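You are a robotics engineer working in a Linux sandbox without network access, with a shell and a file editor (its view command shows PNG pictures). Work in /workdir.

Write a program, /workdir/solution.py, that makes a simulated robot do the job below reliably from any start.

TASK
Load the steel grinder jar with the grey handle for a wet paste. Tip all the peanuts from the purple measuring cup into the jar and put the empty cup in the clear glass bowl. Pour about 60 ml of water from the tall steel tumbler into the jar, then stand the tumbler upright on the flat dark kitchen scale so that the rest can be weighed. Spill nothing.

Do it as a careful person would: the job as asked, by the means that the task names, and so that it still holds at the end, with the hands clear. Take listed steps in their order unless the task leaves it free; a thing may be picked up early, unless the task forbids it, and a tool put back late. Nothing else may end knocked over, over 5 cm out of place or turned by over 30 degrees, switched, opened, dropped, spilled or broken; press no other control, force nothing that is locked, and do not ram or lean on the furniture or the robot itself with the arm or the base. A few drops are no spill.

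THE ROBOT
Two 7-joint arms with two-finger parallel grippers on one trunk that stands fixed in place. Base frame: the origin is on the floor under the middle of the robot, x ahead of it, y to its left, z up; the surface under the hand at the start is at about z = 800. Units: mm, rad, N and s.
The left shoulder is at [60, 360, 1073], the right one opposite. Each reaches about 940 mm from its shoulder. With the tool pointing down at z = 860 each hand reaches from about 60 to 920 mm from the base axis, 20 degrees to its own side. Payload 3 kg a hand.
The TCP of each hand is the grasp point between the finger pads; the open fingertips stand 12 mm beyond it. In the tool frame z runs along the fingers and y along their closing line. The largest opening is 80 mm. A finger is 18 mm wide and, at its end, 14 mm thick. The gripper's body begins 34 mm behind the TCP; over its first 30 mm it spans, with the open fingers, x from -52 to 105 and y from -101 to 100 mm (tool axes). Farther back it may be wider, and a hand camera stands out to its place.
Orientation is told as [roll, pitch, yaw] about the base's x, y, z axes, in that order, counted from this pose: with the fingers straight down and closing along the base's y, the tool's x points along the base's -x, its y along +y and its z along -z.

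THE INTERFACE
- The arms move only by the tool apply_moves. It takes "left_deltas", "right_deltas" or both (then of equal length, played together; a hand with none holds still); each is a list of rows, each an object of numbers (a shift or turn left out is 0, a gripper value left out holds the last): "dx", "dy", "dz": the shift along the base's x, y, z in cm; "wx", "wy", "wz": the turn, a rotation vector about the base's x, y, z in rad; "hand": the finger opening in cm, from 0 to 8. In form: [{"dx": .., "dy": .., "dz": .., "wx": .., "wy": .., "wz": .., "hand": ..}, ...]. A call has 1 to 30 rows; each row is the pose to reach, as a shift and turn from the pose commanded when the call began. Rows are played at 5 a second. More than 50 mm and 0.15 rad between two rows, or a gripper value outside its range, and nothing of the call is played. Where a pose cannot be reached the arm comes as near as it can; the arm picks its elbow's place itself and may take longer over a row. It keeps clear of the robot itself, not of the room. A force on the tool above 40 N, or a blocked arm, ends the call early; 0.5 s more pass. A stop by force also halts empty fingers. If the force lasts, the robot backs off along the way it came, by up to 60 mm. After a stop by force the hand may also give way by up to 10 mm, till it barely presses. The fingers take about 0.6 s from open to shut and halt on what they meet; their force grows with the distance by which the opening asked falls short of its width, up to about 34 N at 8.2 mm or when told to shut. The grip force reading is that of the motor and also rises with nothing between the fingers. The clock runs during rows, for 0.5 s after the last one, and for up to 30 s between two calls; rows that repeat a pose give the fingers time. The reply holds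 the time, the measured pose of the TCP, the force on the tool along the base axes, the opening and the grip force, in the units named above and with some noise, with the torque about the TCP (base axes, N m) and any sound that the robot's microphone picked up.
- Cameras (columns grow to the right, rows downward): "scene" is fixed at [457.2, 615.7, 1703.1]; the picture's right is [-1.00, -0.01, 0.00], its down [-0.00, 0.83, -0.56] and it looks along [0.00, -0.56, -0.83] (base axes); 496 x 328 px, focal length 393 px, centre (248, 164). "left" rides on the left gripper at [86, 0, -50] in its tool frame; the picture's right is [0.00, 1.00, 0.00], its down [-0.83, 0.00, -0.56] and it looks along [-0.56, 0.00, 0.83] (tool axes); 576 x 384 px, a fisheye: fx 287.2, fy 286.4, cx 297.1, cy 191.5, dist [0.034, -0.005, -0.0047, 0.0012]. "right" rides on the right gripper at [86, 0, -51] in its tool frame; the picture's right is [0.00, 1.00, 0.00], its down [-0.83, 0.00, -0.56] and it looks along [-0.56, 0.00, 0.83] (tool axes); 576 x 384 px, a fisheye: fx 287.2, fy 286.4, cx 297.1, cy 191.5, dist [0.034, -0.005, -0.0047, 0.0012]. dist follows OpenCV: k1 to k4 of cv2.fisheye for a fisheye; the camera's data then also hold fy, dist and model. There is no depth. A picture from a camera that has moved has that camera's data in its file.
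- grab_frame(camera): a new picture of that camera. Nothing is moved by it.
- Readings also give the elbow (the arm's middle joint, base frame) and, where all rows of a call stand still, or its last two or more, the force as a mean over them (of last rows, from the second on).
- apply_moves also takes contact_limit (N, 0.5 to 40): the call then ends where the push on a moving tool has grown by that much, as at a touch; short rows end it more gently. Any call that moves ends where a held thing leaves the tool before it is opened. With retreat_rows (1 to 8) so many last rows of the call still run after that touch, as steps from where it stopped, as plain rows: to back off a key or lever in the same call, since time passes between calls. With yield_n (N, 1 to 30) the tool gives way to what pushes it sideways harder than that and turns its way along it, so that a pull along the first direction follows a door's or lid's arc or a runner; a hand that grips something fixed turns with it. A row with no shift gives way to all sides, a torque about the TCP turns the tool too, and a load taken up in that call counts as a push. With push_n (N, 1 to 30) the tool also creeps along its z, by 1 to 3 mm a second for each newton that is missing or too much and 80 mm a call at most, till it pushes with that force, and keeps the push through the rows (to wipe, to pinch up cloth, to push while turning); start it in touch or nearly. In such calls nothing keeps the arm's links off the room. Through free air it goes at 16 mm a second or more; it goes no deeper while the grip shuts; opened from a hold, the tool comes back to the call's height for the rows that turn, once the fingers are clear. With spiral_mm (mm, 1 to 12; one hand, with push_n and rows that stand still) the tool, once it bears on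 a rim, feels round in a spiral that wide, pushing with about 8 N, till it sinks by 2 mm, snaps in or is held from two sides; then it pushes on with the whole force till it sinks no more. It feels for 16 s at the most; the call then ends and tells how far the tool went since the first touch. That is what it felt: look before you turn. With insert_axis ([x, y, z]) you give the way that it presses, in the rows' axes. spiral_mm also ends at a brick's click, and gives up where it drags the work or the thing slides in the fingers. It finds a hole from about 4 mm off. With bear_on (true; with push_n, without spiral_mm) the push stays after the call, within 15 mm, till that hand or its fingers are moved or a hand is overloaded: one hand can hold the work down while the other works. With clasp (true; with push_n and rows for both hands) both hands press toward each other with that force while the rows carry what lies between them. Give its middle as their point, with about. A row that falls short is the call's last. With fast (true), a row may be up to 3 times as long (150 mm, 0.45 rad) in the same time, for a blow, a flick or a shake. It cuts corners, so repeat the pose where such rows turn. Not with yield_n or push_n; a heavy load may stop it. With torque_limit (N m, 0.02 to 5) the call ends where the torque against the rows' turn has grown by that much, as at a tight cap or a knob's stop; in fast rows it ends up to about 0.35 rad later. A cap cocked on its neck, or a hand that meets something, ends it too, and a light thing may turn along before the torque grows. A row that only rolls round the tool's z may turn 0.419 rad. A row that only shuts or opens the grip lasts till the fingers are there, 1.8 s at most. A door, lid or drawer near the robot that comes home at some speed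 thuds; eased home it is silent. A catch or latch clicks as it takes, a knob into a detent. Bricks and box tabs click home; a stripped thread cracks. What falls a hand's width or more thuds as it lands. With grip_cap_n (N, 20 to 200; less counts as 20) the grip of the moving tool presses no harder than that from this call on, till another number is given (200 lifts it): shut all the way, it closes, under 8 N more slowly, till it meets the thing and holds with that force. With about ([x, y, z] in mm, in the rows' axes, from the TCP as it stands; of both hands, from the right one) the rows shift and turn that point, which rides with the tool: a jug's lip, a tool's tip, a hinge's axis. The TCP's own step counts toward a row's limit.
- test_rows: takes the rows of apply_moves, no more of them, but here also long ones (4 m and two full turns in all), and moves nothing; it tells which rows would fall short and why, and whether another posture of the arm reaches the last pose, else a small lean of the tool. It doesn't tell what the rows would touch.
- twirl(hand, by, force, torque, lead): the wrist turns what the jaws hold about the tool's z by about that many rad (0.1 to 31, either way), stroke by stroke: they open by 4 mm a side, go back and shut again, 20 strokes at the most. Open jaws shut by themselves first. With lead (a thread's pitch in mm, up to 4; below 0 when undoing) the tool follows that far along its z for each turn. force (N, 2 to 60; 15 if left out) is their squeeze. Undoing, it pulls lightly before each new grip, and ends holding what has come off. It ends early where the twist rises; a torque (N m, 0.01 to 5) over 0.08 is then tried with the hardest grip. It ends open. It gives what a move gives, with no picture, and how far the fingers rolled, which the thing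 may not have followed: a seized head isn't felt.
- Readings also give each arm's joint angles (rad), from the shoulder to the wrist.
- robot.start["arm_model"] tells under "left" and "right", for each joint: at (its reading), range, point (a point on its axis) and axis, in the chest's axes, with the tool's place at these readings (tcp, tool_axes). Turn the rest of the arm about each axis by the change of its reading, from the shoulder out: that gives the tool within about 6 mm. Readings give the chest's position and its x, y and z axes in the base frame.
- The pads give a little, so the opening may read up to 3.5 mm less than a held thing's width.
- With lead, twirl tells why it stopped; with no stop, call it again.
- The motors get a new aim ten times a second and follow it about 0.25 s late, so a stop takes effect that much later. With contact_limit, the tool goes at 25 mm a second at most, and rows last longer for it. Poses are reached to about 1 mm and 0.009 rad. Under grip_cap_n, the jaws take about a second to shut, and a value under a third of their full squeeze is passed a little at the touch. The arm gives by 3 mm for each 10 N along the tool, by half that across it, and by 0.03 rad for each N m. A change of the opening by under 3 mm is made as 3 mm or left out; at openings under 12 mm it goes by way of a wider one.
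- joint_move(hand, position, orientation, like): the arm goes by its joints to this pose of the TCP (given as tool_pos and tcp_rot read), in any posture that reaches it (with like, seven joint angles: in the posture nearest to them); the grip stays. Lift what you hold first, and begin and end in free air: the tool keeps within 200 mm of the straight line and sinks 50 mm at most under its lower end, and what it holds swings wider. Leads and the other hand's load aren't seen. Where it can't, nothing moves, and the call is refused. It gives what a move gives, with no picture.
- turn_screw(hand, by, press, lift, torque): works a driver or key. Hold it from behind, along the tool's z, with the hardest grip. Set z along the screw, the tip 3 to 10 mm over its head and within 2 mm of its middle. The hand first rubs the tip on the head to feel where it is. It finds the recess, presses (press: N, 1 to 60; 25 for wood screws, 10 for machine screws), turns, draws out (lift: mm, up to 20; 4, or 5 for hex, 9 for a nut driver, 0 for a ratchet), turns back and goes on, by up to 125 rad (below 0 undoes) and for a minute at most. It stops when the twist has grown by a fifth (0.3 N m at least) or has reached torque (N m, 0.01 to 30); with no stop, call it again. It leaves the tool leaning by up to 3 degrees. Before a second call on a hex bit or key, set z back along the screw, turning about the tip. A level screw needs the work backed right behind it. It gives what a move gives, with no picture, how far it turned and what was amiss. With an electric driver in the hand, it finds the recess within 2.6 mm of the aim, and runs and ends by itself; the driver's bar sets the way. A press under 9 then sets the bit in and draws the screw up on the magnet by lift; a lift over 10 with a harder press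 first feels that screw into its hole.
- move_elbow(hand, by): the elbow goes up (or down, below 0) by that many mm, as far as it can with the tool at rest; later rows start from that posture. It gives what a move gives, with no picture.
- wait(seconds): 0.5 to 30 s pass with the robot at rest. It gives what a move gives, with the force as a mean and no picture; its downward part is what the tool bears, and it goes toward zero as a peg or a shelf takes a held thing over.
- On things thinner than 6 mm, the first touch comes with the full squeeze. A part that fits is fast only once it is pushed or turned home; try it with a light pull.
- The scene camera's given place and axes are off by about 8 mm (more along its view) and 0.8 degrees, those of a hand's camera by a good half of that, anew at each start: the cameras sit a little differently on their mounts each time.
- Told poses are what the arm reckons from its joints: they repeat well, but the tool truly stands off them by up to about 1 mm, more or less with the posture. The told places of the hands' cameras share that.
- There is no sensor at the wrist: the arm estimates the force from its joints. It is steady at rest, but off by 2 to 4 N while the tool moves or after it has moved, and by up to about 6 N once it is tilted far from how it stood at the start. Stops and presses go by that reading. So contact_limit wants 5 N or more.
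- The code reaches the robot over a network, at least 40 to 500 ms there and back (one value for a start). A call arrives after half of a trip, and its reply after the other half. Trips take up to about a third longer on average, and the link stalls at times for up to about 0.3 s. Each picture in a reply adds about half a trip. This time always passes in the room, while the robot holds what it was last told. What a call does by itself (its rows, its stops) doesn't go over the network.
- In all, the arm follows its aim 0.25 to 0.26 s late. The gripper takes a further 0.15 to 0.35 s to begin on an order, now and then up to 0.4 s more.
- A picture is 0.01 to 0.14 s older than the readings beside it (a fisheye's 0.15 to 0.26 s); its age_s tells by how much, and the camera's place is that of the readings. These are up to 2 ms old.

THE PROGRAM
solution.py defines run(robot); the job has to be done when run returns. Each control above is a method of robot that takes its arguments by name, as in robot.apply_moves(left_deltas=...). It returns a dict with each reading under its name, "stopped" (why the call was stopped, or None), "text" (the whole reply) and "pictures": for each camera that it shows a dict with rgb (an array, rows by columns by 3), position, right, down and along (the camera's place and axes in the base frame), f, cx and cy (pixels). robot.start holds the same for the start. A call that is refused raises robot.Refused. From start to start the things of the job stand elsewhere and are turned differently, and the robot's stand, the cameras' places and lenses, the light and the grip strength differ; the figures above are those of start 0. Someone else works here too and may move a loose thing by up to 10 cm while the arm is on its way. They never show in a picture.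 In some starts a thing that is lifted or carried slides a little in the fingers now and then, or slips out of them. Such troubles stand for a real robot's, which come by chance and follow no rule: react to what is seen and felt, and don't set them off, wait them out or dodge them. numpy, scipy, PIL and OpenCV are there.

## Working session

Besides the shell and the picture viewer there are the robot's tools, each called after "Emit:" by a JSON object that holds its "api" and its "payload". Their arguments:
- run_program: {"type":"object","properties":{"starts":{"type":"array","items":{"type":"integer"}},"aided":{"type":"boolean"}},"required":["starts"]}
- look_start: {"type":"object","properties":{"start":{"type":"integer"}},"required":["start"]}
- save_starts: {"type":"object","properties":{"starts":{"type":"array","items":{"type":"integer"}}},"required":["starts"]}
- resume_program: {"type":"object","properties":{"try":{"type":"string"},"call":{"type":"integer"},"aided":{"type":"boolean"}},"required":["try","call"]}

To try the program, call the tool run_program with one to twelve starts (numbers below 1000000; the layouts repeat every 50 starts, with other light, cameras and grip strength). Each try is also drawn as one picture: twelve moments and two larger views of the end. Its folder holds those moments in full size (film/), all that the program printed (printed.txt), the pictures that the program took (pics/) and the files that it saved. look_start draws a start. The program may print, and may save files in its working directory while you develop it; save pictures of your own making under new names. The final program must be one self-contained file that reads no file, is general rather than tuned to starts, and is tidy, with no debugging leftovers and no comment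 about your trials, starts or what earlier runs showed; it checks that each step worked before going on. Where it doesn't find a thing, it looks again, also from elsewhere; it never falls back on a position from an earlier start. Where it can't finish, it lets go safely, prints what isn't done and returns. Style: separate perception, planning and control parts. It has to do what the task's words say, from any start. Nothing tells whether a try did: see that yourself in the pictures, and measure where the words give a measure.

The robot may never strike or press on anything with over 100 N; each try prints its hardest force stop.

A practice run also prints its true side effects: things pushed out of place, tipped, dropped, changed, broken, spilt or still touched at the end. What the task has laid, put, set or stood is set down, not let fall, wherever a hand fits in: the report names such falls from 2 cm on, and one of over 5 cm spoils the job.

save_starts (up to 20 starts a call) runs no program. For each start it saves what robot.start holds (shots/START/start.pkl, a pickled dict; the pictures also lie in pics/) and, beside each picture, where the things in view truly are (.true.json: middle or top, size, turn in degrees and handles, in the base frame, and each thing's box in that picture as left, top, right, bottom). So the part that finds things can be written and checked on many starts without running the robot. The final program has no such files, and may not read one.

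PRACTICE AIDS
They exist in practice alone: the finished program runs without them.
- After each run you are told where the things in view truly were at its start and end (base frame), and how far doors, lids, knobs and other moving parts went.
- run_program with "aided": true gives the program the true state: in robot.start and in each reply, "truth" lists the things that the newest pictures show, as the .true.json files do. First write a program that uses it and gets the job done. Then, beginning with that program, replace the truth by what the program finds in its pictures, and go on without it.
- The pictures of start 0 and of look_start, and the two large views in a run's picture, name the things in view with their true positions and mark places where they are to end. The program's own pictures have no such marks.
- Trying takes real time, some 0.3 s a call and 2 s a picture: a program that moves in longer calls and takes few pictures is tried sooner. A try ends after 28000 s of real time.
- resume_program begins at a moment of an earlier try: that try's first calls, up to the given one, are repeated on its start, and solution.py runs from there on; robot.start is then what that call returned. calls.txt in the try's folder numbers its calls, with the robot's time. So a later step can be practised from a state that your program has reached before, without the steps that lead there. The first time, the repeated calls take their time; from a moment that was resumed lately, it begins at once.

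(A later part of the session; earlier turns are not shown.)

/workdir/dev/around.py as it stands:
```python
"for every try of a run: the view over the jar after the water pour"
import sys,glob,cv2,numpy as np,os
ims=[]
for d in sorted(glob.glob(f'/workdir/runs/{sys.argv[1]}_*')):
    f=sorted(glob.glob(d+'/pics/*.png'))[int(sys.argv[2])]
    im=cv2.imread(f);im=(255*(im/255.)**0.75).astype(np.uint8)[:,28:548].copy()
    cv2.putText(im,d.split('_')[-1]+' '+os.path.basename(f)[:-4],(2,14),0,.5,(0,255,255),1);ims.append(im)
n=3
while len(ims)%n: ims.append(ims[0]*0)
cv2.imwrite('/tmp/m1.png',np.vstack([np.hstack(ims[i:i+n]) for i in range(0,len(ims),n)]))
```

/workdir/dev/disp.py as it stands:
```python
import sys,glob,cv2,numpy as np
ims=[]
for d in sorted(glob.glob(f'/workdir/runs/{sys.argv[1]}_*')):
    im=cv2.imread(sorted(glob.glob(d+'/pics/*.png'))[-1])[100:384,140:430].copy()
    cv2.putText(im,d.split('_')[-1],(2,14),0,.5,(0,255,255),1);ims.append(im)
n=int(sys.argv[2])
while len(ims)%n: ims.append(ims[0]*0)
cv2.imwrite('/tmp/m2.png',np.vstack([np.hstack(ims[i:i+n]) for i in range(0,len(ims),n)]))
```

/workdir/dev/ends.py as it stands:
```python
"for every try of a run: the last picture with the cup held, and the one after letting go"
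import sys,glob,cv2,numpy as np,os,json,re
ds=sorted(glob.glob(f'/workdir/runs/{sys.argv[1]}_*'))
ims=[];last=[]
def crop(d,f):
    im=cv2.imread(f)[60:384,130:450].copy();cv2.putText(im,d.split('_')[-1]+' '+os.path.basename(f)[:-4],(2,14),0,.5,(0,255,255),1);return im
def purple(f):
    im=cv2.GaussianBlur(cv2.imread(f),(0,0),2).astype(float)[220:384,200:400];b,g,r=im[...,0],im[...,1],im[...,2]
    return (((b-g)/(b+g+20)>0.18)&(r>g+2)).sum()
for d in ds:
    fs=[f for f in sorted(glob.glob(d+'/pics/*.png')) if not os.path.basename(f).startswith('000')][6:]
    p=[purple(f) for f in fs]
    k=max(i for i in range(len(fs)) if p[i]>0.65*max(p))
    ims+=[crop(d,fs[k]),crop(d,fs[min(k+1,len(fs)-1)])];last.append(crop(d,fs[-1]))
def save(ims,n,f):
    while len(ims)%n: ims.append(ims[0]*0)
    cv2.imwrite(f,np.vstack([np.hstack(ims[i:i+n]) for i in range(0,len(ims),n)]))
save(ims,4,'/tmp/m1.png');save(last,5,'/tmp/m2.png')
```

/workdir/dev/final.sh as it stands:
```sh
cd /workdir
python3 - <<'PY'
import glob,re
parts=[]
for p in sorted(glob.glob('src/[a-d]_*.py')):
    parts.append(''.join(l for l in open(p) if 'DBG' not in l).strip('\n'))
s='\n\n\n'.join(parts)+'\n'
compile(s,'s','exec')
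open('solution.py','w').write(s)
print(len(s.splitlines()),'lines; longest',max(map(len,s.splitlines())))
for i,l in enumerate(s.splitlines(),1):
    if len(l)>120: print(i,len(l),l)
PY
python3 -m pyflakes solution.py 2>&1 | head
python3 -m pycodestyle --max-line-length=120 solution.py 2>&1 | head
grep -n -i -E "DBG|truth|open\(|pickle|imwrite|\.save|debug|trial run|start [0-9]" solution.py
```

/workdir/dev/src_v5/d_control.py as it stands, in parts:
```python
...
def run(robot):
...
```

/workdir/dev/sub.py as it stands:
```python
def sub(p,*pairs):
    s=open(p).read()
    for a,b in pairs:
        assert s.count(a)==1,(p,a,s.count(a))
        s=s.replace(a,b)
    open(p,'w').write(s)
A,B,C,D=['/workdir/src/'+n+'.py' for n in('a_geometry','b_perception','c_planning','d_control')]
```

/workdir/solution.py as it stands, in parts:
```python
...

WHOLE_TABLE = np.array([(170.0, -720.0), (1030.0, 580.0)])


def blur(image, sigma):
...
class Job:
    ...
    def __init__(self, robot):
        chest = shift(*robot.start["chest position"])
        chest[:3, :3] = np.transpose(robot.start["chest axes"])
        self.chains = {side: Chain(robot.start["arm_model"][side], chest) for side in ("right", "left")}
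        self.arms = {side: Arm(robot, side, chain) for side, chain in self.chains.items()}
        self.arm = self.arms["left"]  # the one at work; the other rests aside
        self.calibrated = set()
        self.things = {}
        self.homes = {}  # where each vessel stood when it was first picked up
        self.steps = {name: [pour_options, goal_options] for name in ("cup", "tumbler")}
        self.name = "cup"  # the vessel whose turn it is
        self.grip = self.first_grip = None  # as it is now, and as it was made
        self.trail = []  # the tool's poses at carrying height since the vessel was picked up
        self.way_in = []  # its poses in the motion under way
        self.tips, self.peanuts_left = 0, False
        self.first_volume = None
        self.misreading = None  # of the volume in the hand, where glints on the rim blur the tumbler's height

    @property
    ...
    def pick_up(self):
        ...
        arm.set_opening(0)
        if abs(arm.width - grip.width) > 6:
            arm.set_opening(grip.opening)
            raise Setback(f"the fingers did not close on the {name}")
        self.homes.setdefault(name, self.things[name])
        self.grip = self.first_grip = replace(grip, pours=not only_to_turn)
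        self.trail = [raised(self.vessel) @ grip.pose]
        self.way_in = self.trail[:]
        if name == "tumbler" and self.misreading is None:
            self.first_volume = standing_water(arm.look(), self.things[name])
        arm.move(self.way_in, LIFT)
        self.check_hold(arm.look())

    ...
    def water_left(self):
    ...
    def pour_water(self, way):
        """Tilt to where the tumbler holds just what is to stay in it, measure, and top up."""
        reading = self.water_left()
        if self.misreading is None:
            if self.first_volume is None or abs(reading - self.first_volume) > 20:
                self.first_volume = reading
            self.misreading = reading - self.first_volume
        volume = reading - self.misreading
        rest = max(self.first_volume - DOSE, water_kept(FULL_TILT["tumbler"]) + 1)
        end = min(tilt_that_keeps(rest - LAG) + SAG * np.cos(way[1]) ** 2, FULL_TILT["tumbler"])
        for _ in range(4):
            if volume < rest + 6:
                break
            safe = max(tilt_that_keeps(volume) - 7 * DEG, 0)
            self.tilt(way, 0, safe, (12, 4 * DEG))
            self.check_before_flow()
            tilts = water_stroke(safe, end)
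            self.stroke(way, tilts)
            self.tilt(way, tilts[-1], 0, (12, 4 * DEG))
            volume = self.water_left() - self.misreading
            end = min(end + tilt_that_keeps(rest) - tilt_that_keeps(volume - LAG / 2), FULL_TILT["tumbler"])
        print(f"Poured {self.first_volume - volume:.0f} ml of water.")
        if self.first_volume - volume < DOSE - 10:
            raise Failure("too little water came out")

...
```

View /tmp/m1.png

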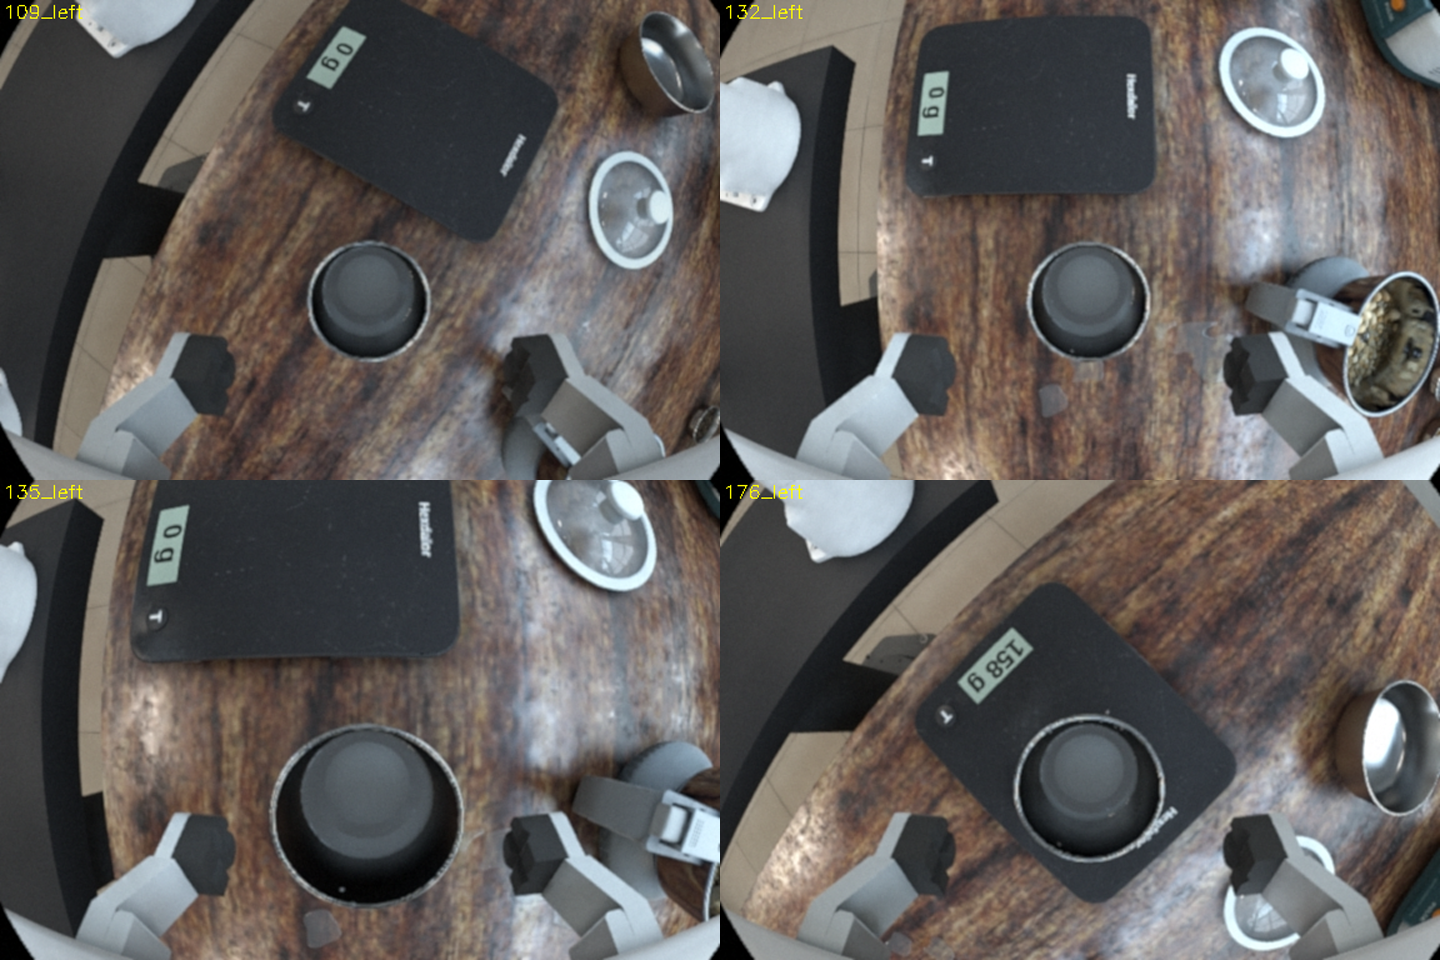

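```bash
cd /workdir/dev; python3 - <<'EOF'
from sub import *
sub(B,('''WHOLE_TABLE = np.array([(170.0, -720.0), (1030.0, 580.0)])
''','''WHOLE_TABLE = np.array([(170.0, -720.0), (1030.0, 580.0)])
GLINT_ERROR = (2.0, 14.0)  # glints on the rim make the water in a held tumbler read low by this range
'''))
sub(D,('''        self.misreading = None  # of the volume in the hand, where glints on the rim blur the tumbler's height
''','''        self.glint_error = None  # known from the first reading of the water in the held tumbler
'''),
('''name == "tumbler" and self.misreading is None''','''name == "tumbler" and self.glint_error is None'''),
('''        if self.misreading is None:
            if self.first_volume is None or abs(reading - self.first_volume) > 20:
                self.first_volume = reading
            self.misreading = reading - self.first_volume
        volume = reading - self.misreading
''','''        if self.glint_error is None:
            self.glint_error = np.clip((self.first_volume or reading) - reading, *GLINT_ERROR)
            self.first_volume = reading + self.glint_error
        volume = reading + self.glint_error
'''),
('self.water_left() - self.misreading','self.water_left() + self.glint_error'),
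('volume < rest + 6','volume < rest + 7'))
EOF
cd ..; sh dev/final.sh 2>&1 | grep -v "No module"; grep -c misreading solution.py; cp solution.py dev/solution_clean_v6.py; rm -rf dev/src_v6; cp -r src dev/src_v6; grep -n -A26 "def pour_water" solution.py
```

```text
1660 lines; longest 120
0
1544:    def pour_water(self, way):
1545-        """Tilt to where the tumbler holds just what is to stay in it, measure, and top up."""
1546-        reading = self.water_left()
1547-        if self.glint_error is None:
1548-            self.glint_error = np.clip((self.first_volume or reading) - reading, *GLINT_ERROR)
1549-            self.first_volume = reading + self.glint_error
1550-        volume = reading + self.glint_error
1551-        rest = max(self.first_volume - DOSE, water_kept(FULL_TILT["tumbler"]) + 1)
1552-        end = min(tilt_that_keeps(rest - LAG) + SAG * np.cos(way[1]) ** 2, FULL_TILT["tumbler"])
1553-        for _ in range(4):
1554-            if volume < rest + 7:
1555-                break
1556-            safe = max(tilt_that_keeps(volume) - 7 * DEG, 0)
1557-            self.tilt(way, 0, safe, (12, 4 * DEG))
1558-            self.check_before_flow()
1559-            tilts = water_stroke(safe, end)
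1560-            self.stroke(way, tilts)
1561-            self.tilt(way, tilts[-1], 0, (12, 4 * DEG))
1562-            volume = self.water_left() + self.glint_error
1563-            end = min(end + tilt_that_keeps(rest) - tilt_that_keeps(volume - LAG / 2), FULL_TILT["tumbler"])
1564-        print(f"Poured {self.first_volume - volume:.0f} ml of water.")
1565-        if self.first_volume - volume < DOSE - 10:
1566-            raise Failure("too little water came out")
1567-
1568-    # ---- the whole job
1569-
1570-    def advance(self):
```

Emit:
{"api": "run_program", "payload": {"starts": [7146,5122,8129,9132,6139,3111,2117,4108,1214,1326], "aided": false}}

```text
start 7146: the program ran to its end; ended at 290 s after 108 calls; force stops 0; side effects: none; picture: runs/059_start7146/film.png
truly, at the start (base frame, mm): measuring cup middle [576.0, -29.0, 817.0], turned 173.0 degrees; grinder jar middle [667.0, 134.0, 856.0], turned 28.0 degrees; glass mixing bowl middle [517.0, -328.0, 844.0], turned -72.0 degrees; water tumbler middle [837.0, 270.0, 848.0], turned -7.0 degrees; kitchen scale pan top [578.0, 350.0, 818.0], turned -90.0 degrees; lid latch middle [602.0, 101.0, 904.0], slid to 0.0 (shut 0.0, open 9.0); kitchen scale tare button middle [474.0, 295.0, 819.0], slid to -0.0 (shut 0.0, open 2.0); kitchen scale middle [560.0, 350.0, 809.0], turned -90.0 degrees; jar spindle middle [687.0, 145.0, 831.0], turned to -0.0 degrees (shut 0.0, open 360.0)
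truly, at the end (base frame, mm): measuring cup middle [518.0, -313.0, 823.0], turned 115.0 degrees; grinder jar middle [667.0, 134.0, 856.0], turned 28.0 degrees; glass mixing bowl middle [518.0, -328.0, 844.0], turned -70.0 degrees; water tumbler middle [569.0, 346.0, 866.0], turned 35.0 degrees; kitchen scale pan top [578.0, 350.0, 818.0], turned -90.0 degrees
truly, parts that move: lid latch slides from 0 (shut) to 9 (open) mm: 0 at the start, 0 to 0 on the way, 0 at the end; kitchen scale tare button slides from 0 (shut) to 2 (open) mm: -0 at the start, -0 to -0 on the way, -0 at the end; jar spindle turns from 0 (shut) to 360 (open) degrees: -0 at the start, -0.2 to -0 on the way, -0.2 at the end; pulse button slides from 0 (shut) to 4 (open) mm: -0 at the start, -0 to -0 on the way, -0 at the end; speed dial turns from 0 (shut) to 135 (open) degrees: 0 at the start, 0 to 0 on the way, 0 at the end; drive coupler turns from 0 (shut) to 360 (open) degrees: -0 at the start, -0 to -0 on the way, -0 at the end
Poured 63 ml of water.
The job is done.

start 5122: the program ran to its end; ended at 363 s after 152 calls; force stops 0; side effects: none; picture: runs/059_start5122/film.png
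truly, at the start (base frame, mm): measuring cup middle [481.0, -66.0, 817.0], turned 146.0 degrees; grinder jar middle [722.0, 33.0, 856.0], turned 19.0 degrees; glass mixing bowl middle [294.0, -256.0, 844.0], turned 180.0 degrees; water tumbler middle [290.0, -19.0, 848.0], turned 14.0 degrees; kitchen scale pan top [378.0, 300.0, 818.0], turned -90.0 degrees; pulse button middle [740.0, 431.0, 874.0], slid to -0.0 (shut 0.0, open 4.0); drive coupler middle [840.0, 470.0, 954.0], turned to -0.0 degrees (shut 0.0, open 360.0); grinder jar lid middle [595.0, 335.0, 823.0], turned -90.0 degrees; speed dial middle [735.0, 485.0, 868.0], turned to 0.0 degrees (shut 0.0, open 135.0); lid latch middle [653.0, 10.0, 904.0], slid to 0.0 (shut 0.0, open 9.0); mixer grinder middle [838.0, 470.0, 876.0], turned -90.0 degrees; steel bowl middle [565.0, 500.0, 828.0], turned -90.0 degrees; jar spindle middle [744.0, 40.0, 831.0], turned to -0.0 degrees (shut 0.0, open 360.0)
truly, at the end (base frame, mm): measuring cup middle [295.0, -237.0, 826.0], turned 125.0 degrees; glass mixing bowl middle [294.0, -256.0, 844.0], turned 179.0 degrees; water tumbler middle [382.0, 299.0, 866.0], turned 43.0 degrees; kitchen scale pan top [378.0, 300.0, 818.0], turned -90.0 degrees
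truly, parts that move: pulse button slides from 0 (shut) to 4 (open) mm: -0 at the start, -0 to -0 on the way, -0 at the end; drive coupler turns from 0 (shut) to 360 (open) degrees: -0 at the start, -0 to -0 on the way, -0 at the end; speed dial turns from 0 (shut) to 135 (open) degrees: 0 at the start, 0 to 0 on the way, 0 at the end; lid latch slides from 0 (shut) to 9 (open) mm: 0 at the start, 0 to 0 on the way, 0 at the end; jar spindle turns from 0 (shut) to 360 (open) degrees: -0 at the start, -0 to -0 on the way, 0 at the end; kitchen scale tare button slides from 0 (shut) to 2 (open) mm: -0 at the start, -0 to -0 on the way, -0 at the end
Trying anew: not all of the peanuts have come out.
Trying anew: not all of the peanuts have come out.
Trying anew: not all of the peanuts have come out.
Poured 61 ml of water.
The job is done.

start 8129: the program ran to its end; ended at 223 s after 102 calls; force stops 0; side effects: none; picture: runs/059_start8129/film.png
truly, at the start (base frame, mm): measuring cup middle [457.0, 20.0, 817.0], turned 161.0 degrees; grinder jar middle [716.0, 190.0, 856.0], turned 97.0 degrees; glass mixing bowl middle [382.0, -342.0, 844.0], turned -11.0 degrees; water tumbler middle [610.0, 26.0, 848.0], turned -59.0 degrees; kitchen scale pan top [428.0, 350.0, 818.0], turned -90.0 degrees; lid latch middle [723.0, 118.0, 904.0], slid to 0.0 (shut 0.0, open 9.0); coconut slice middle [679.0, -89.0, 811.0], turned -102.0 degrees; tablespoon middle [671.0, -145.0, 809.0], turned -101.0 degrees; coconut slice middle [690.0, -89.0, 808.0], turned -101.0 degrees; coconut slice middle [674.0, -78.0, 806.0], turned -101.0 degrees; grinder jar lid middle [645.0, 385.0, 823.0], turned -90.0 degrees; kitchen scale middle [410.0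, 350.0, 809.0], turned -90.0 degrees; steel bowl middle [615.0, 550.0, 828.0], turned -90.0 degrees; pulse button middle [790.0, 481.0, 874.0], slid to -0.0 (shut 0.0, open 4.0); kitchen scale tare button middle [324.0, 295.0, 819.0], slid to -0.0 (shut 0.0, open 2.0); jar spindle middle [713.0, 213.0, 831.0], turned to -0.0 degrees (shut 0.0, open 360.0)
truly, at the end (base frame, mm): measuring cup middle [368.0, -334.0, 824.0], turned 177.0 degrees; grinder jar middle [716.0, 190.0, 856.0], turned 97.0 degrees; glass mixing bowl middle [382.0, -342.0, 844.0], turned -11.0 degrees; water tumbler middle [429.0, 349.0, 866.0], turned 0.0 degrees; kitchen scale pan top [428.0, 350.0, 818.0], turned -90.0 degrees
truly, parts that move: lid latch slides from 0 (shut) to 9 (open) mm: 0 at the start, 0 to 0 on the way, 0 at the end; pulse button slides from 0 (shut) to 4 (open) mm: -0 at the start, -0 to -0 on the way, -0 at the end; kitchen scale tare button slides from 0 (shut) to 2 (open) mm: -0 at the start, -0 to -0 on the way, -0 at the end; jar spindle turns from 0 (shut) to 360 (open) degrees: -0 at the start, -0 to -0 on the way, 0 at the end; speed dial turns from 0 (shut) to 135 (open) degrees: 0 at the start, 0 to 0 on the way, 0 at the end
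Poured 60 ml of water.
The job is done.

start 9132: the program ran to its end; ended at 318 s after 133 calls; force stops 0; side effects: none; picture: runs/059_start9132/film.png
truly, at the start (base frame, mm): measuring cup middle [584.0, 44.0, 817.0], turned 164.0 degrees; grinder jar middle [789.0, 37.0, 856.0], turned -12.0 degrees; glass mixing bowl middle [452.0, -411.0, 844.0], turned -168.0 degrees; water tumbler middle [417.0, -123.0, 848.0], turned -3.0 degrees; kitchen scale pan top [478.0, 250.0, 818.0], turned -90.0 degrees; lid latch middle [717.0, 53.0, 904.0], slid to 0.0 (shut 0.0, open 9.0)
truly, at the end (base frame, mm): measuring cup middle [459.0, -399.0, 823.0], turned 80.0 degrees; grinder jar middle [789.0, 37.0, 856.0], turned -12.0 degrees; glass mixing bowl middle [452.0, -411.0, 844.0], turned -168.0 degrees; water tumbler middle [474.0, 250.0, 866.0], turned 14.0 degrees; kitchen scale pan top [478.0, 250.0, 818.0], turned -90.0 degrees
truly, parts that move: lid latch slides from 0 (shut) to 9 (open) mm: 0 at the start, 0 to 0 on the way, 0 at the end; jar spindle turns from 0 (shut) to 360 (open) degrees: -0 at the start, -0 to -0 on the way, -0 at the end; kitchen scale tare button slides from 0 (shut) to 2 (open) mm: -0 at the start, -0 to -0 on the way, -0 at the end; pulse button slides from 0 (shut) to 4 (open) mm: -0 at the start, -0 to -0 on the way, -0 at the end; speed dial turns from 0 (shut) to 135 (open) degrees: 0 at the start, 0 to 0 on the way, 0 at the end; drive coupler turns from 0 (shut) to 360 (open) degrees: -0 at the start, -0 to -0 on the way, -0 at the end
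Poured 62 ml of water.
The job is done.

start 6139: the program ran to its end; ended at 277 s after 107 calls; force stops 0; side effects: none; picture: runs/059_start6139/film.png
truly, at the start (base frame, mm): measuring cup middle [516.0, -94.0, 817.0], turned -138.0 degrees; grinder jar middle [798.0, 14.0, 856.0], turned -45.0 degrees; glass mixing bowl middle [507.0, -319.0, 844.0], turned 21.0 degrees; water tumbler middle [383.0, 71.0, 848.0], turned -124.0 degrees; kitchen scale pan top [478.0, 250.0, 818.0], turned -90.0 degrees; kitchen scale middle [460.0, 250.0, 809.0], turned -90.0 degrees; lid latch middle [746.0, 66.0, 904.0], slid to 0.0 (shut 0.0, open 9.0); kitchen scale tare button middle [374.0, 195.0, 819.0], slid to -0.0 (shut 0.0, open 2.0); grinder jar lid middle [695.0, 285.0, 823.0], turned -90.0 degrees; steel bowl middle [665.0, 450.0, 828.0], turned -90.0 degrees
truly, at the end (base frame, mm): measuring cup middle [503.0, -303.0, 824.0], turned 133.0 degrees; grinder jar middle [798.0, 14.0, 856.0], turned -45.0 degrees; glass mixing bowl middle [507.0, -319.0, 844.0], turned 21.0 degrees; water tumbler middle [472.0, 250.0, 866.0], turned -138.0 degrees; kitchen scale pan top [478.0, 250.0, 818.0], turned -90.0 degrees
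truly, parts that move: lid latch slides from 0 (shut) to 9 (open) mm: 0 at the start, 0 to 0 on the way, 0 at the end; kitchen scale tare button slides from 0 (shut) to 2 (open) mm: -0 at the start, -0 to -0 on the way, -0 at the end; jar spindle turns from 0 (shut) to 360 (open) degrees: -0 at the start, -0.1 to -0 on the way, -0.1 at the end; pulse button slides from 0 (shut) to 4 (open) mm: -0 at the start, -0 to -0 on the way, -0 at the end; speed dial turns from 0 (shut) to 135 (open) degrees: 0 at the start, 0 to 0 on the way, 0 at the end; drive coupler turns from 0 (shut) to 360 (open) degrees: -0 at the start, -0 to -0 on the way, -0 at the end
Poured 59 ml of water.
The job is done.

start 3111: the program ran to its end; ended at 401 s after 132 calls; force stops 0; side effects: none; picture: runs/059_start3111/film.png
truly, at the start (base frame, mm): measuring cup middle [410.0, -85.0, 817.0], turned -32.0 degrees; grinder jar middle [761.0, -58.0, 856.0], turned 93.0 degrees; glass mixing bowl middle [354.0, -434.0, 844.0], turned -101.0 degrees; water tumbler middle [638.0, 173.0, 848.0], turned -128.0 degrees; kitchen scale pan top [378.0, 300.0, 818.0], turned -90.0 degrees; lid latch middle [765.0, -131.0, 904.0], slid to 0.0 (shut 0.0, open 9.0); tablespoon middle [621.0, -195.0, 809.0], turned -101.0 degrees; coconut slice middle [629.0, -139.0, 811.0], turned -102.0 degrees; coconut slice middle [640.0, -139.0, 808.0], turned -101.0 degrees; coconut slice middle [624.0, -128.0, 806.0], turned -101.0 degrees
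truly, at the end (base frame, mm): measuring cup middle [372.0, -437.0, 826.0], turned 25.0 degrees; grinder jar middle [761.0, -58.0, 856.0], turned 93.0 degrees; glass mixing bowl middle [354.0, -434.0, 844.0], turned -101.0 degrees; water tumbler middle [370.0, 301.0, 866.0], turned -82.0 degrees; kitchen scale pan top [378.0, 300.0, 818.0], turned -90.0 degrees
truly, parts that move: lid latch slides from 0 (shut) to 9 (open) mm: 0 at the start, 0 to 0 on the way, 0 at the end; jar spindle turns from 0 (shut) to 360 (open) degrees: -0 at the start, -0 to -0 on the way, 0 at the end; pulse button slides from 0 (shut) to 4 (open) mm: -0 at the start, -0 to -0 on the way, -0 at the end; drive coupler turns from 0 (shut) to 360 (open) degrees: -0 at the start, -0 to -0 on the way, -0 at the end; speed dial turns from 0 (shut) to 135 (open) degrees: 0 at the start, 0 to 0 on the way, 0 at the end; kitchen scale tare button slides from 0 (shut) to 2 (open) mm: -0 at the start, -0 to -0 on the way, -0 at the end
Poured 53 ml of water.
The job is done.

start 2117: the program ran to its end; ended at 256 s after 108 calls; force stops 0; side effects: none; picture: runs/059_start2117/film.png
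truly, at the start (base frame, mm): measuring cup middle [447.0, 2.0, 817.0], turned -131.0 degrees; grinder jar middle [633.0, 11.0, 856.0], turned 177.0 degrees; glass mixing bowl middle [341.0, -402.0, 844.0], turned -32.0 degrees; water tumbler middle [430.0, 136.0, 848.0], turned 49.0 degrees; kitchen scale pan top [378.0, 300.0, 818.0], turned -90.0 degrees; grinder jar lid middle [595.0, 335.0, 823.0], turned -90.0 degrees; lid latch middle [706.0, 7.0, 904.0], slid to 0.0 (shut 0.0, open 9.0); pulse button middle [740.0, 431.0, 874.0], slid to -0.0 (shut 0.0, open 4.0); drive coupler middle [840.0, 470.0, 954.0], turned to -0.0 degrees (shut 0.0, open 360.0); jar spindle middle [610.0, 12.0, 831.0], turned to -0.0 degrees (shut 0.0, open 360.0); speed dial middle [735.0, 485.0, 868.0], turned to 0.0 degrees (shut 0.0, open 135.0); kitchen scale middle [360.0, 300.0, 809.0], turned -90.0 degrees
truly, at the end (base frame, mm): measuring cup middle [354.0, -392.0, 825.0], turned 67.0 degrees; grinder jar middle [633.0, 11.0, 856.0], turned 177.0 degrees; glass mixing bowl middle [341.0, -402.0, 844.0], turned -32.0 degrees; water tumbler middle [368.0, 304.0, 866.0], turned 139.0 degrees; kitchen scale pan top [378.0, 300.0, 818.0], turned -90.0 degrees
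truly, parts that move: lid latch slides from 0 (shut) to 9 (open) mm: 0 at the start, 0 to 0 on the way, 0 at the end; pulse button slides from 0 (shut) to 4 (open) mm: -0 at the start, -0 to -0 on the way, -0 at the end; drive coupler turns from 0 (shut) to 360 (open) degrees: -0 at the start, -0 to -0 on the way, -0 at the end; jar spindle turns from 0 (shut) to 360 (open) degrees: -0 at the start, -0 to -0 on the way, -0 at the end; speed dial turns from 0 (shut) to 135 (open) degrees: 0 at the start, 0 to 0 on the way, 0 at the end; kitchen scale tare button slides from 0 (shut) to 2 (open) mm: -0 at the start, -0 to -0 on the way, -0 at the end
Poured 61 ml of water.
The job is done.

start 4108: the program ran to its end; ended at 508 s after 197 calls; force stops 0; side effects: none; picture: runs/059_start4108/film.png
truly, at the start (base frame, mm): measuring cup middle [457.0, -187.0, 817.0], turned 45.0 degrees; grinder jar middle [703.0, 32.0, 856.0], turned 102.0 degrees; glass mixing bowl middle [418.0, -422.0, 844.0], turned 148.0 degrees; water tumbler middle [464.0, -34.0, 848.0], turned -69.0 degrees; kitchen scale pan top [478.0, 250.0, 818.0], turned -90.0 degrees; lid latch middle [718.0, -40.0, 904.0], slid to 0.0 (shut 0.0, open 9.0); tablespoon middle [721.0, -245.0, 809.0], turned -101.0 degrees; coconut slice middle [729.0, -189.0, 811.0], turned -102.0 degrees; coconut slice middle [724.0, -178.0, 806.0], turned -101.0 degrees; coconut slice middle [740.0, -190.0, 808.0], turned -101.0 degrees; kitchen scale middle [460.0, 250.0, 809.0], turned -90.0 degrees
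truly, at the end (base frame, mm): measuring cup middle [433.0, -419.0, 824.0], turned 37.0 degrees; grinder jar middle [703.0, 32.0, 856.0], turned 102.0 degrees; glass mixing bowl middle [418.0, -422.0, 844.0], turned 148.0 degrees; water tumbler middle [472.0, 247.0, 866.0], turned -68.0 degrees; kitchen scale pan top [478.0, 250.0, 818.0], turned -90.0 degrees
truly, parts that move: lid latch slides from 0 (shut) to 9 (open) mm: 0 at the start, 0 to 0 on the way, 0 at the end; jar spindle turns from 0 (shut) to 360 (open) degrees: -0 at the start, -0 to -0 on the way, -0 at the end; kitchen scale tare button slides from 0 (shut) to 2 (open) mm: -0 at the start, -0 to -0 on the way, -0 at the end; pulse button slides from 0 (shut) to 4 (open) mm: -0 at the start, -0 to -0 on the way, -0 at the end; speed dial turns from 0 (shut) to 135 (open) degrees: 0 at the start, 0 to 0 on the way, 0 at the end; drive coupler turns from 0 (shut) to 360 (open) degrees: -0 at the start, -0 to -0 on the way, -0 at the end
Trying anew: not all of the peanuts have come out.
Trying anew: the hand met something on its way down to the cup.
Trying anew: the cup has been moved.
Poured 62 ml of water.
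The job is done.

start 1214: the program ran to its end; ended at 313 s after 121 calls; force stops 0; side effects: none; picture: runs/059_start1214/film.png
truly, at the start (base frame, mm): measuring cup middle [364.0, -33.0, 817.0], turned 109.0 degrees; grinder jar middle [684.0, 62.0, 856.0], turned -9.0 degrees; glass mixing bowl middle [349.0, -300.0, 844.0], turned 10.0 degrees; water tumbler middle [368.0, 137.0, 848.0], turned 145.0 degrees; kitchen scale pan top [428.0, 300.0, 818.0], turned -90.0 degrees; tablespoon middle [671.0, -195.0, 809.0], turned -101.0 degrees; lid latch middle [612.0, 74.0, 904.0], slid to 0.0 (shut 0.0, open 9.0); coconut slice middle [679.0, -139.0, 811.0], turned -102.0 degrees; coconut slice middle [674.0, -128.0, 806.0], turned -101.0 degrees; coconut slice middle [690.0, -140.0, 808.0], turned -101.0 degrees; grinder jar lid middle [645.0, 335.0, 823.0], turned -90.0 degrees
truly, at the end (base frame, mm): measuring cup middle [354.0, -276.0, 828.0], turned 122.0 degrees; grinder jar middle [684.0, 62.0, 856.0], turned -9.0 degrees; glass mixing bowl middle [349.0, -300.0, 844.0], turned 10.0 degrees; water tumbler middle [433.0, 299.0, 866.0], turned 164.0 degrees; kitchen scale pan top [428.0, 300.0, 818.0], turned -90.0 degrees
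truly, parts that move: lid latch slides from 0 (shut) to 9 (open) mm: 0 at the start, 0 to 0 on the way, 0 at the end; jar spindle turns from 0 (shut) to 360 (open) degrees: -0 at the start, -0 to -0 on the way, -0 at the end; kitchen scale tare button slides from 0 (shut) to 2 (open) mm: -0 at the start, -0 to -0 on the way, -0 at the end; pulse button slides from 0 (shut) to 4 (open) mm: -0 at the start, -0 to -0 on the way, -0 at the end; drive coupler turns from 0 (shut) to 360 (open) degrees: -0 at the start, -0 to -0 on the way, -0 at the end; speed dial turns from 0 (shut) to 135 (open) degrees: 0 at the start, 0 to 0 on the way, 0 at the end
Trying anew: not all of the peanuts have come out.
Poured 62 ml of water.
The job is done.

start 1326: the program ran to its end; ended at 303 s after 128 calls; force stops 0; side effects: none; picture: runs/059_start1326/film.png
truly, at the start (base frame, mm): measuring cup middle [331.0, 157.0, 817.0], turned 121.0 degrees; grinder jar middle [787.0, 53.0, 856.0], turned -172.0 degrees; glass mixing bowl middle [375.0, -253.0, 844.0], turned 180.0 degrees; water tumbler middle [453.0, -2.0, 848.0], turned -140.0 degrees; kitchen scale pan top [428.0, 350.0, 818.0], turned -90.0 degrees
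truly, at the end (base frame, mm): measuring cup middle [392.0, -253.0, 825.0], turned 32.0 degrees; grinder jar middle [787.0, 53.0, 856.0], turned -172.0 degrees; glass mixing bowl middle [375.0, -253.0, 844.0], turned 180.0 degrees; water tumbler middle [427.0, 351.0, 866.0], turned -132.0 degrees; kitchen scale pan top [428.0, 350.0, 818.0], turned -90.0 degrees
truly, parts that move: jar spindle turns from 0 (shut) to 360 (open) degrees: -0 at the start, -0 to -0 on the way, 0 at the end; lid latch slides from 0 (shut) to 9 (open) mm: 0 at the start, 0 to 0 on the way, 0 at the end; pulse button slides from 0 (shut) to 4 (open) mm: -0 at the start, -0 to -0 on the way, -0 at the end; kitchen scale tare button slides from 0 (shut) to 2 (open) mm: -0 at the start, -0 to -0 on the way, -0 at the end; speed dial turns from 0 (shut) to 135 (open) degrees: 0 at the start, 0 to 0 on the way, 0 at the end
Trying anew: the right arm was stopped.
The cup has slipped out of the fingers.
Poured 61 ml of water.
The job is done.
```

```bash
cd /workdir/dev; python3 - <<'EOF'
import subprocess,cv2,numpy as np
subprocess.run('python3 ends.py 059',shell=True,check=True)
a=cv2.imread('/tmp/m1.png');cv2.imwrite('/tmp/m3.png',cv2.resize(a,None,fx=.7,fy=.7,interpolation=cv2.INTER_AREA))
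subprocess.run('python3 around.py 059 -4; python3 disp.py 059 5',shell=True,check=True)
EOF
for s in 4108 1326; do ls ../runs/059_start$s/pics/*.png | xargs -n1 basename | tail -n +10 | cut -c1-5 | tr '\n' ' '; echo; done
```

```text
034_l 037_l 045_l 050_l 054_l 067_l 070_l 077_l 081_l 086_l 093_l 099_l 104_l 112_l 118_l 121_l 134_r 138_r 148_r 151_r 158_r 162_r 168_r 171_r 175_r 181_r 189_l 192_l 197_l 200_l 204_l 206_l 209_l 213_l 218_l 221_l 227_l 
035_r 039_r 051_r 059_r 063_r 070_r 074_r 079_r 088_r 094_r 097_r 104_r 112_l 115_l 121_l 124_l 128_l 130_l 133_l 138_l 142_l 146_l 152_l 
```

View /tmp/m2.png

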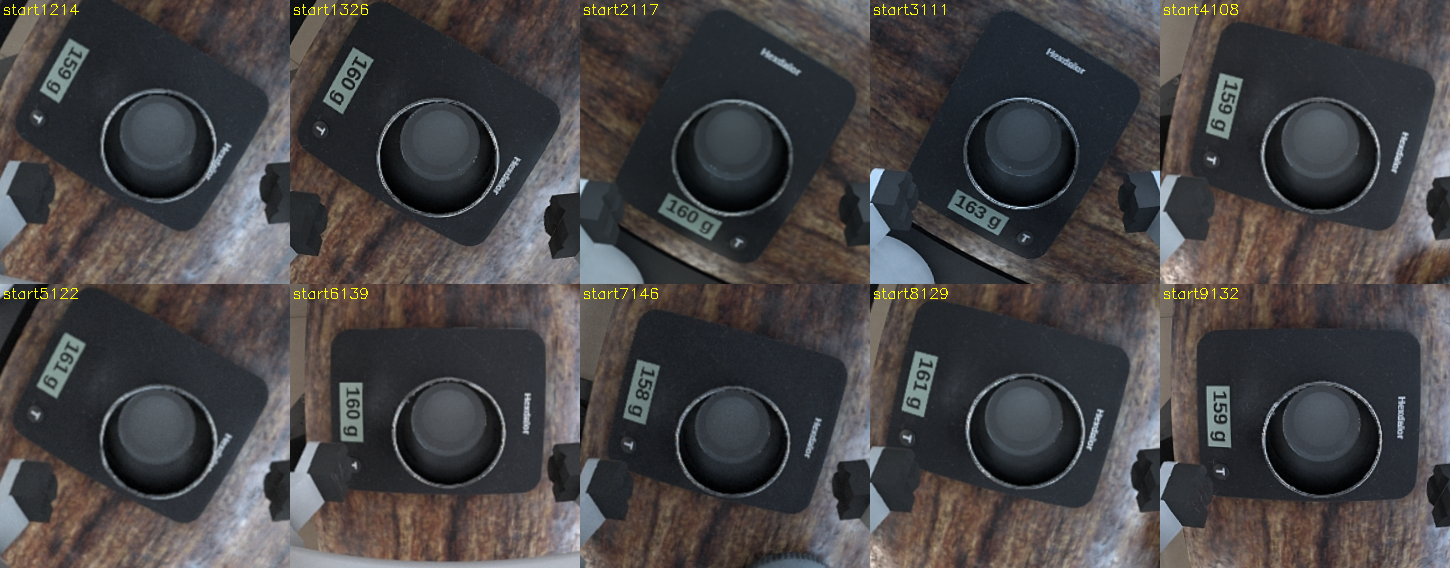

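View /tmp/m3.png

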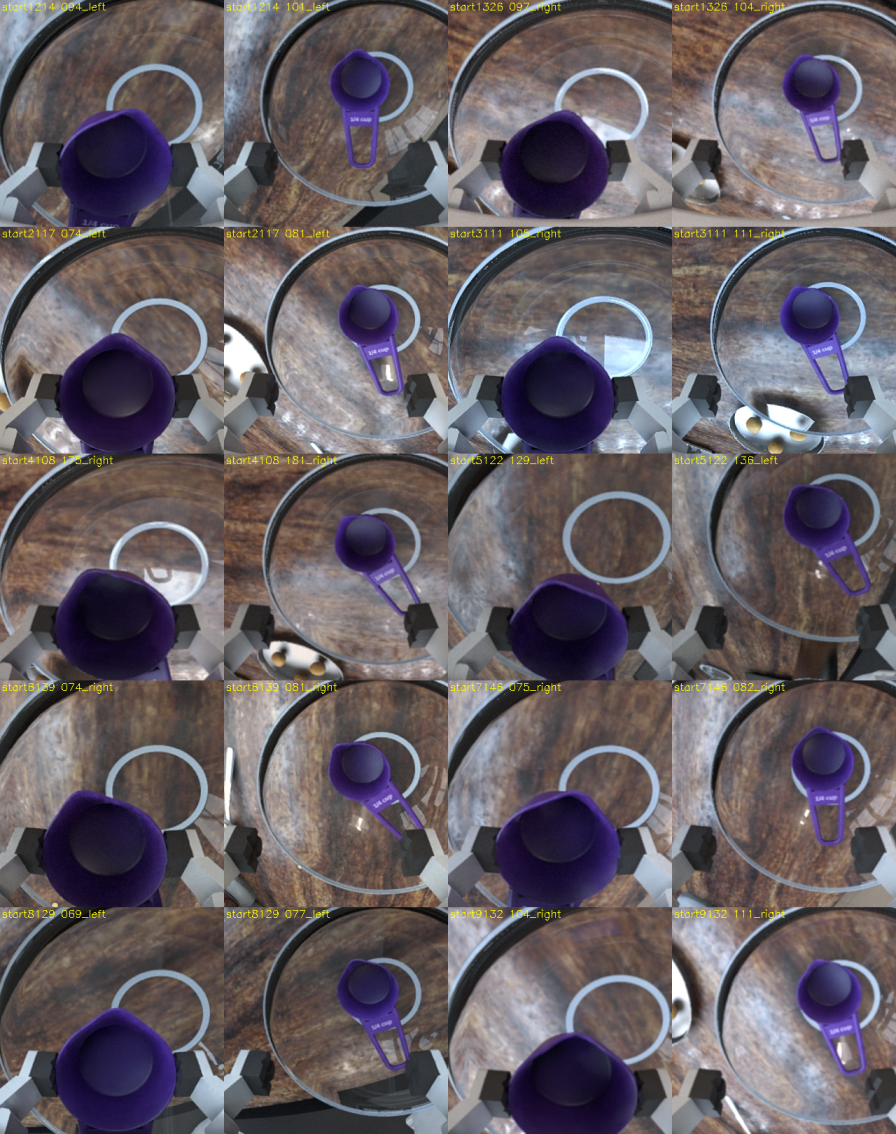

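View /tmp/m1.png

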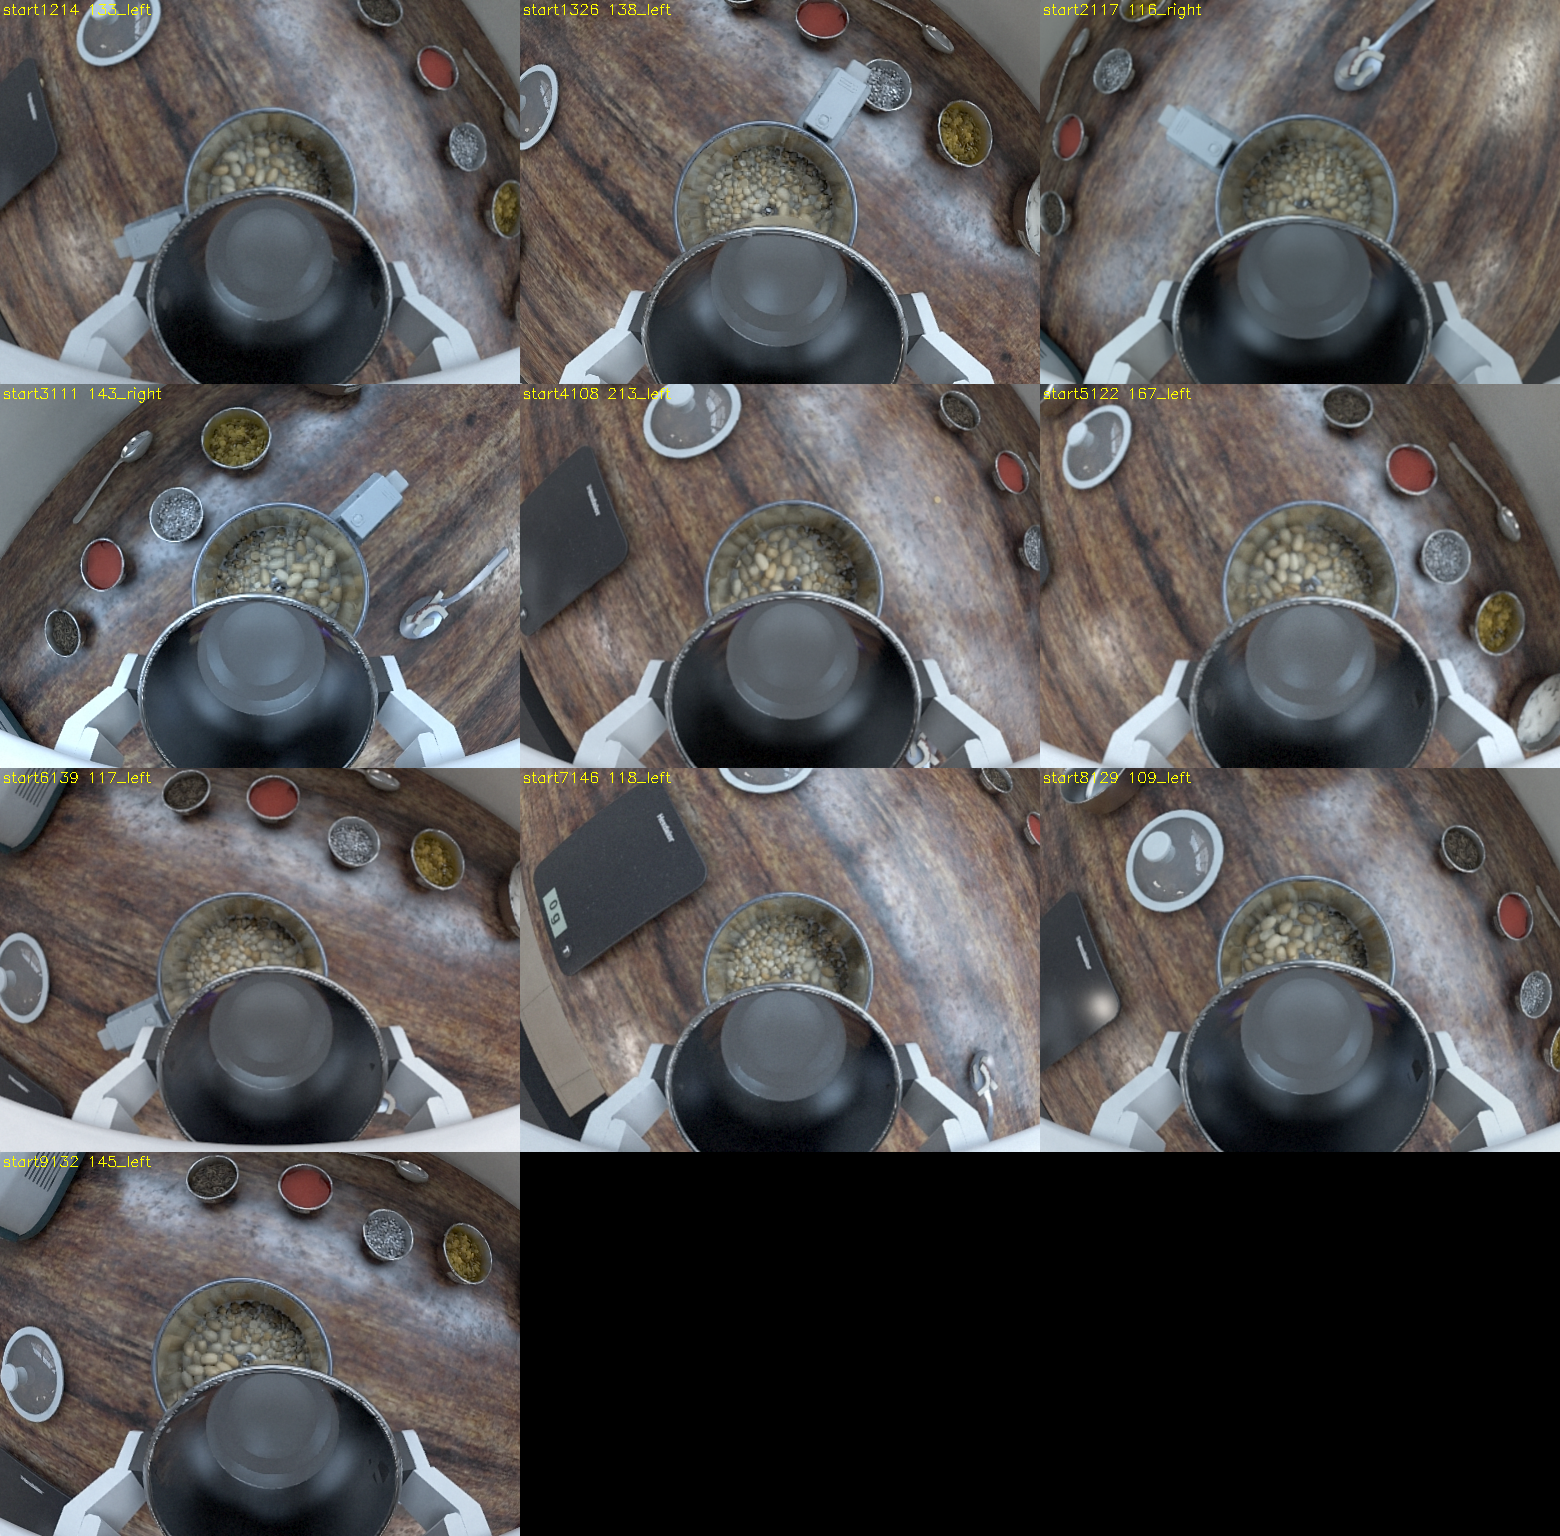

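```bash
cd /workdir; python3 - <<'EOF'
import cv2,glob,numpy as np
def g(s,n,box=None):
    im=cv2.imread(glob.glob(f'runs/059_start{s}/pics/{n}_*.png')[0])
    if box: x,y=box;im=im[y:y+128,x:x+192]
    im=cv2.resize(im,(432,288),interpolation=cv2.INTER_CUBIC if box else cv2.INTER_AREA)
    cv2.putText(im,f'{s} {n}',(2,14),0,.5,(0,255,255),1);return im
R=[[g(4108,'099'),g(4108,'104'),g(4108,'118')],[g(1326,'035'),g(1326,'051'),g(1326,'059')],[g(4108,'213',(350,50)),g(6139,'081',(190,256)),g(1214,'133',(0,10))]]
cv2.imwrite('/tmp/m1.png',np.vstack([np.hstack(r) for r in R]))
EOF
cmp solution.py dev/solution_clean_v6.py && echo "solution.py = tested build"; grep -n -E "DBG|truth|open\(|pickle|imwrite|import os|sleep" solution.py; grep -n "#" solution.py | grep -v "# ==" | cut -c1-150 | grep -i -E "start [0-9]|trial|earlier|run " 
```

```text
solution.py = tested build
```

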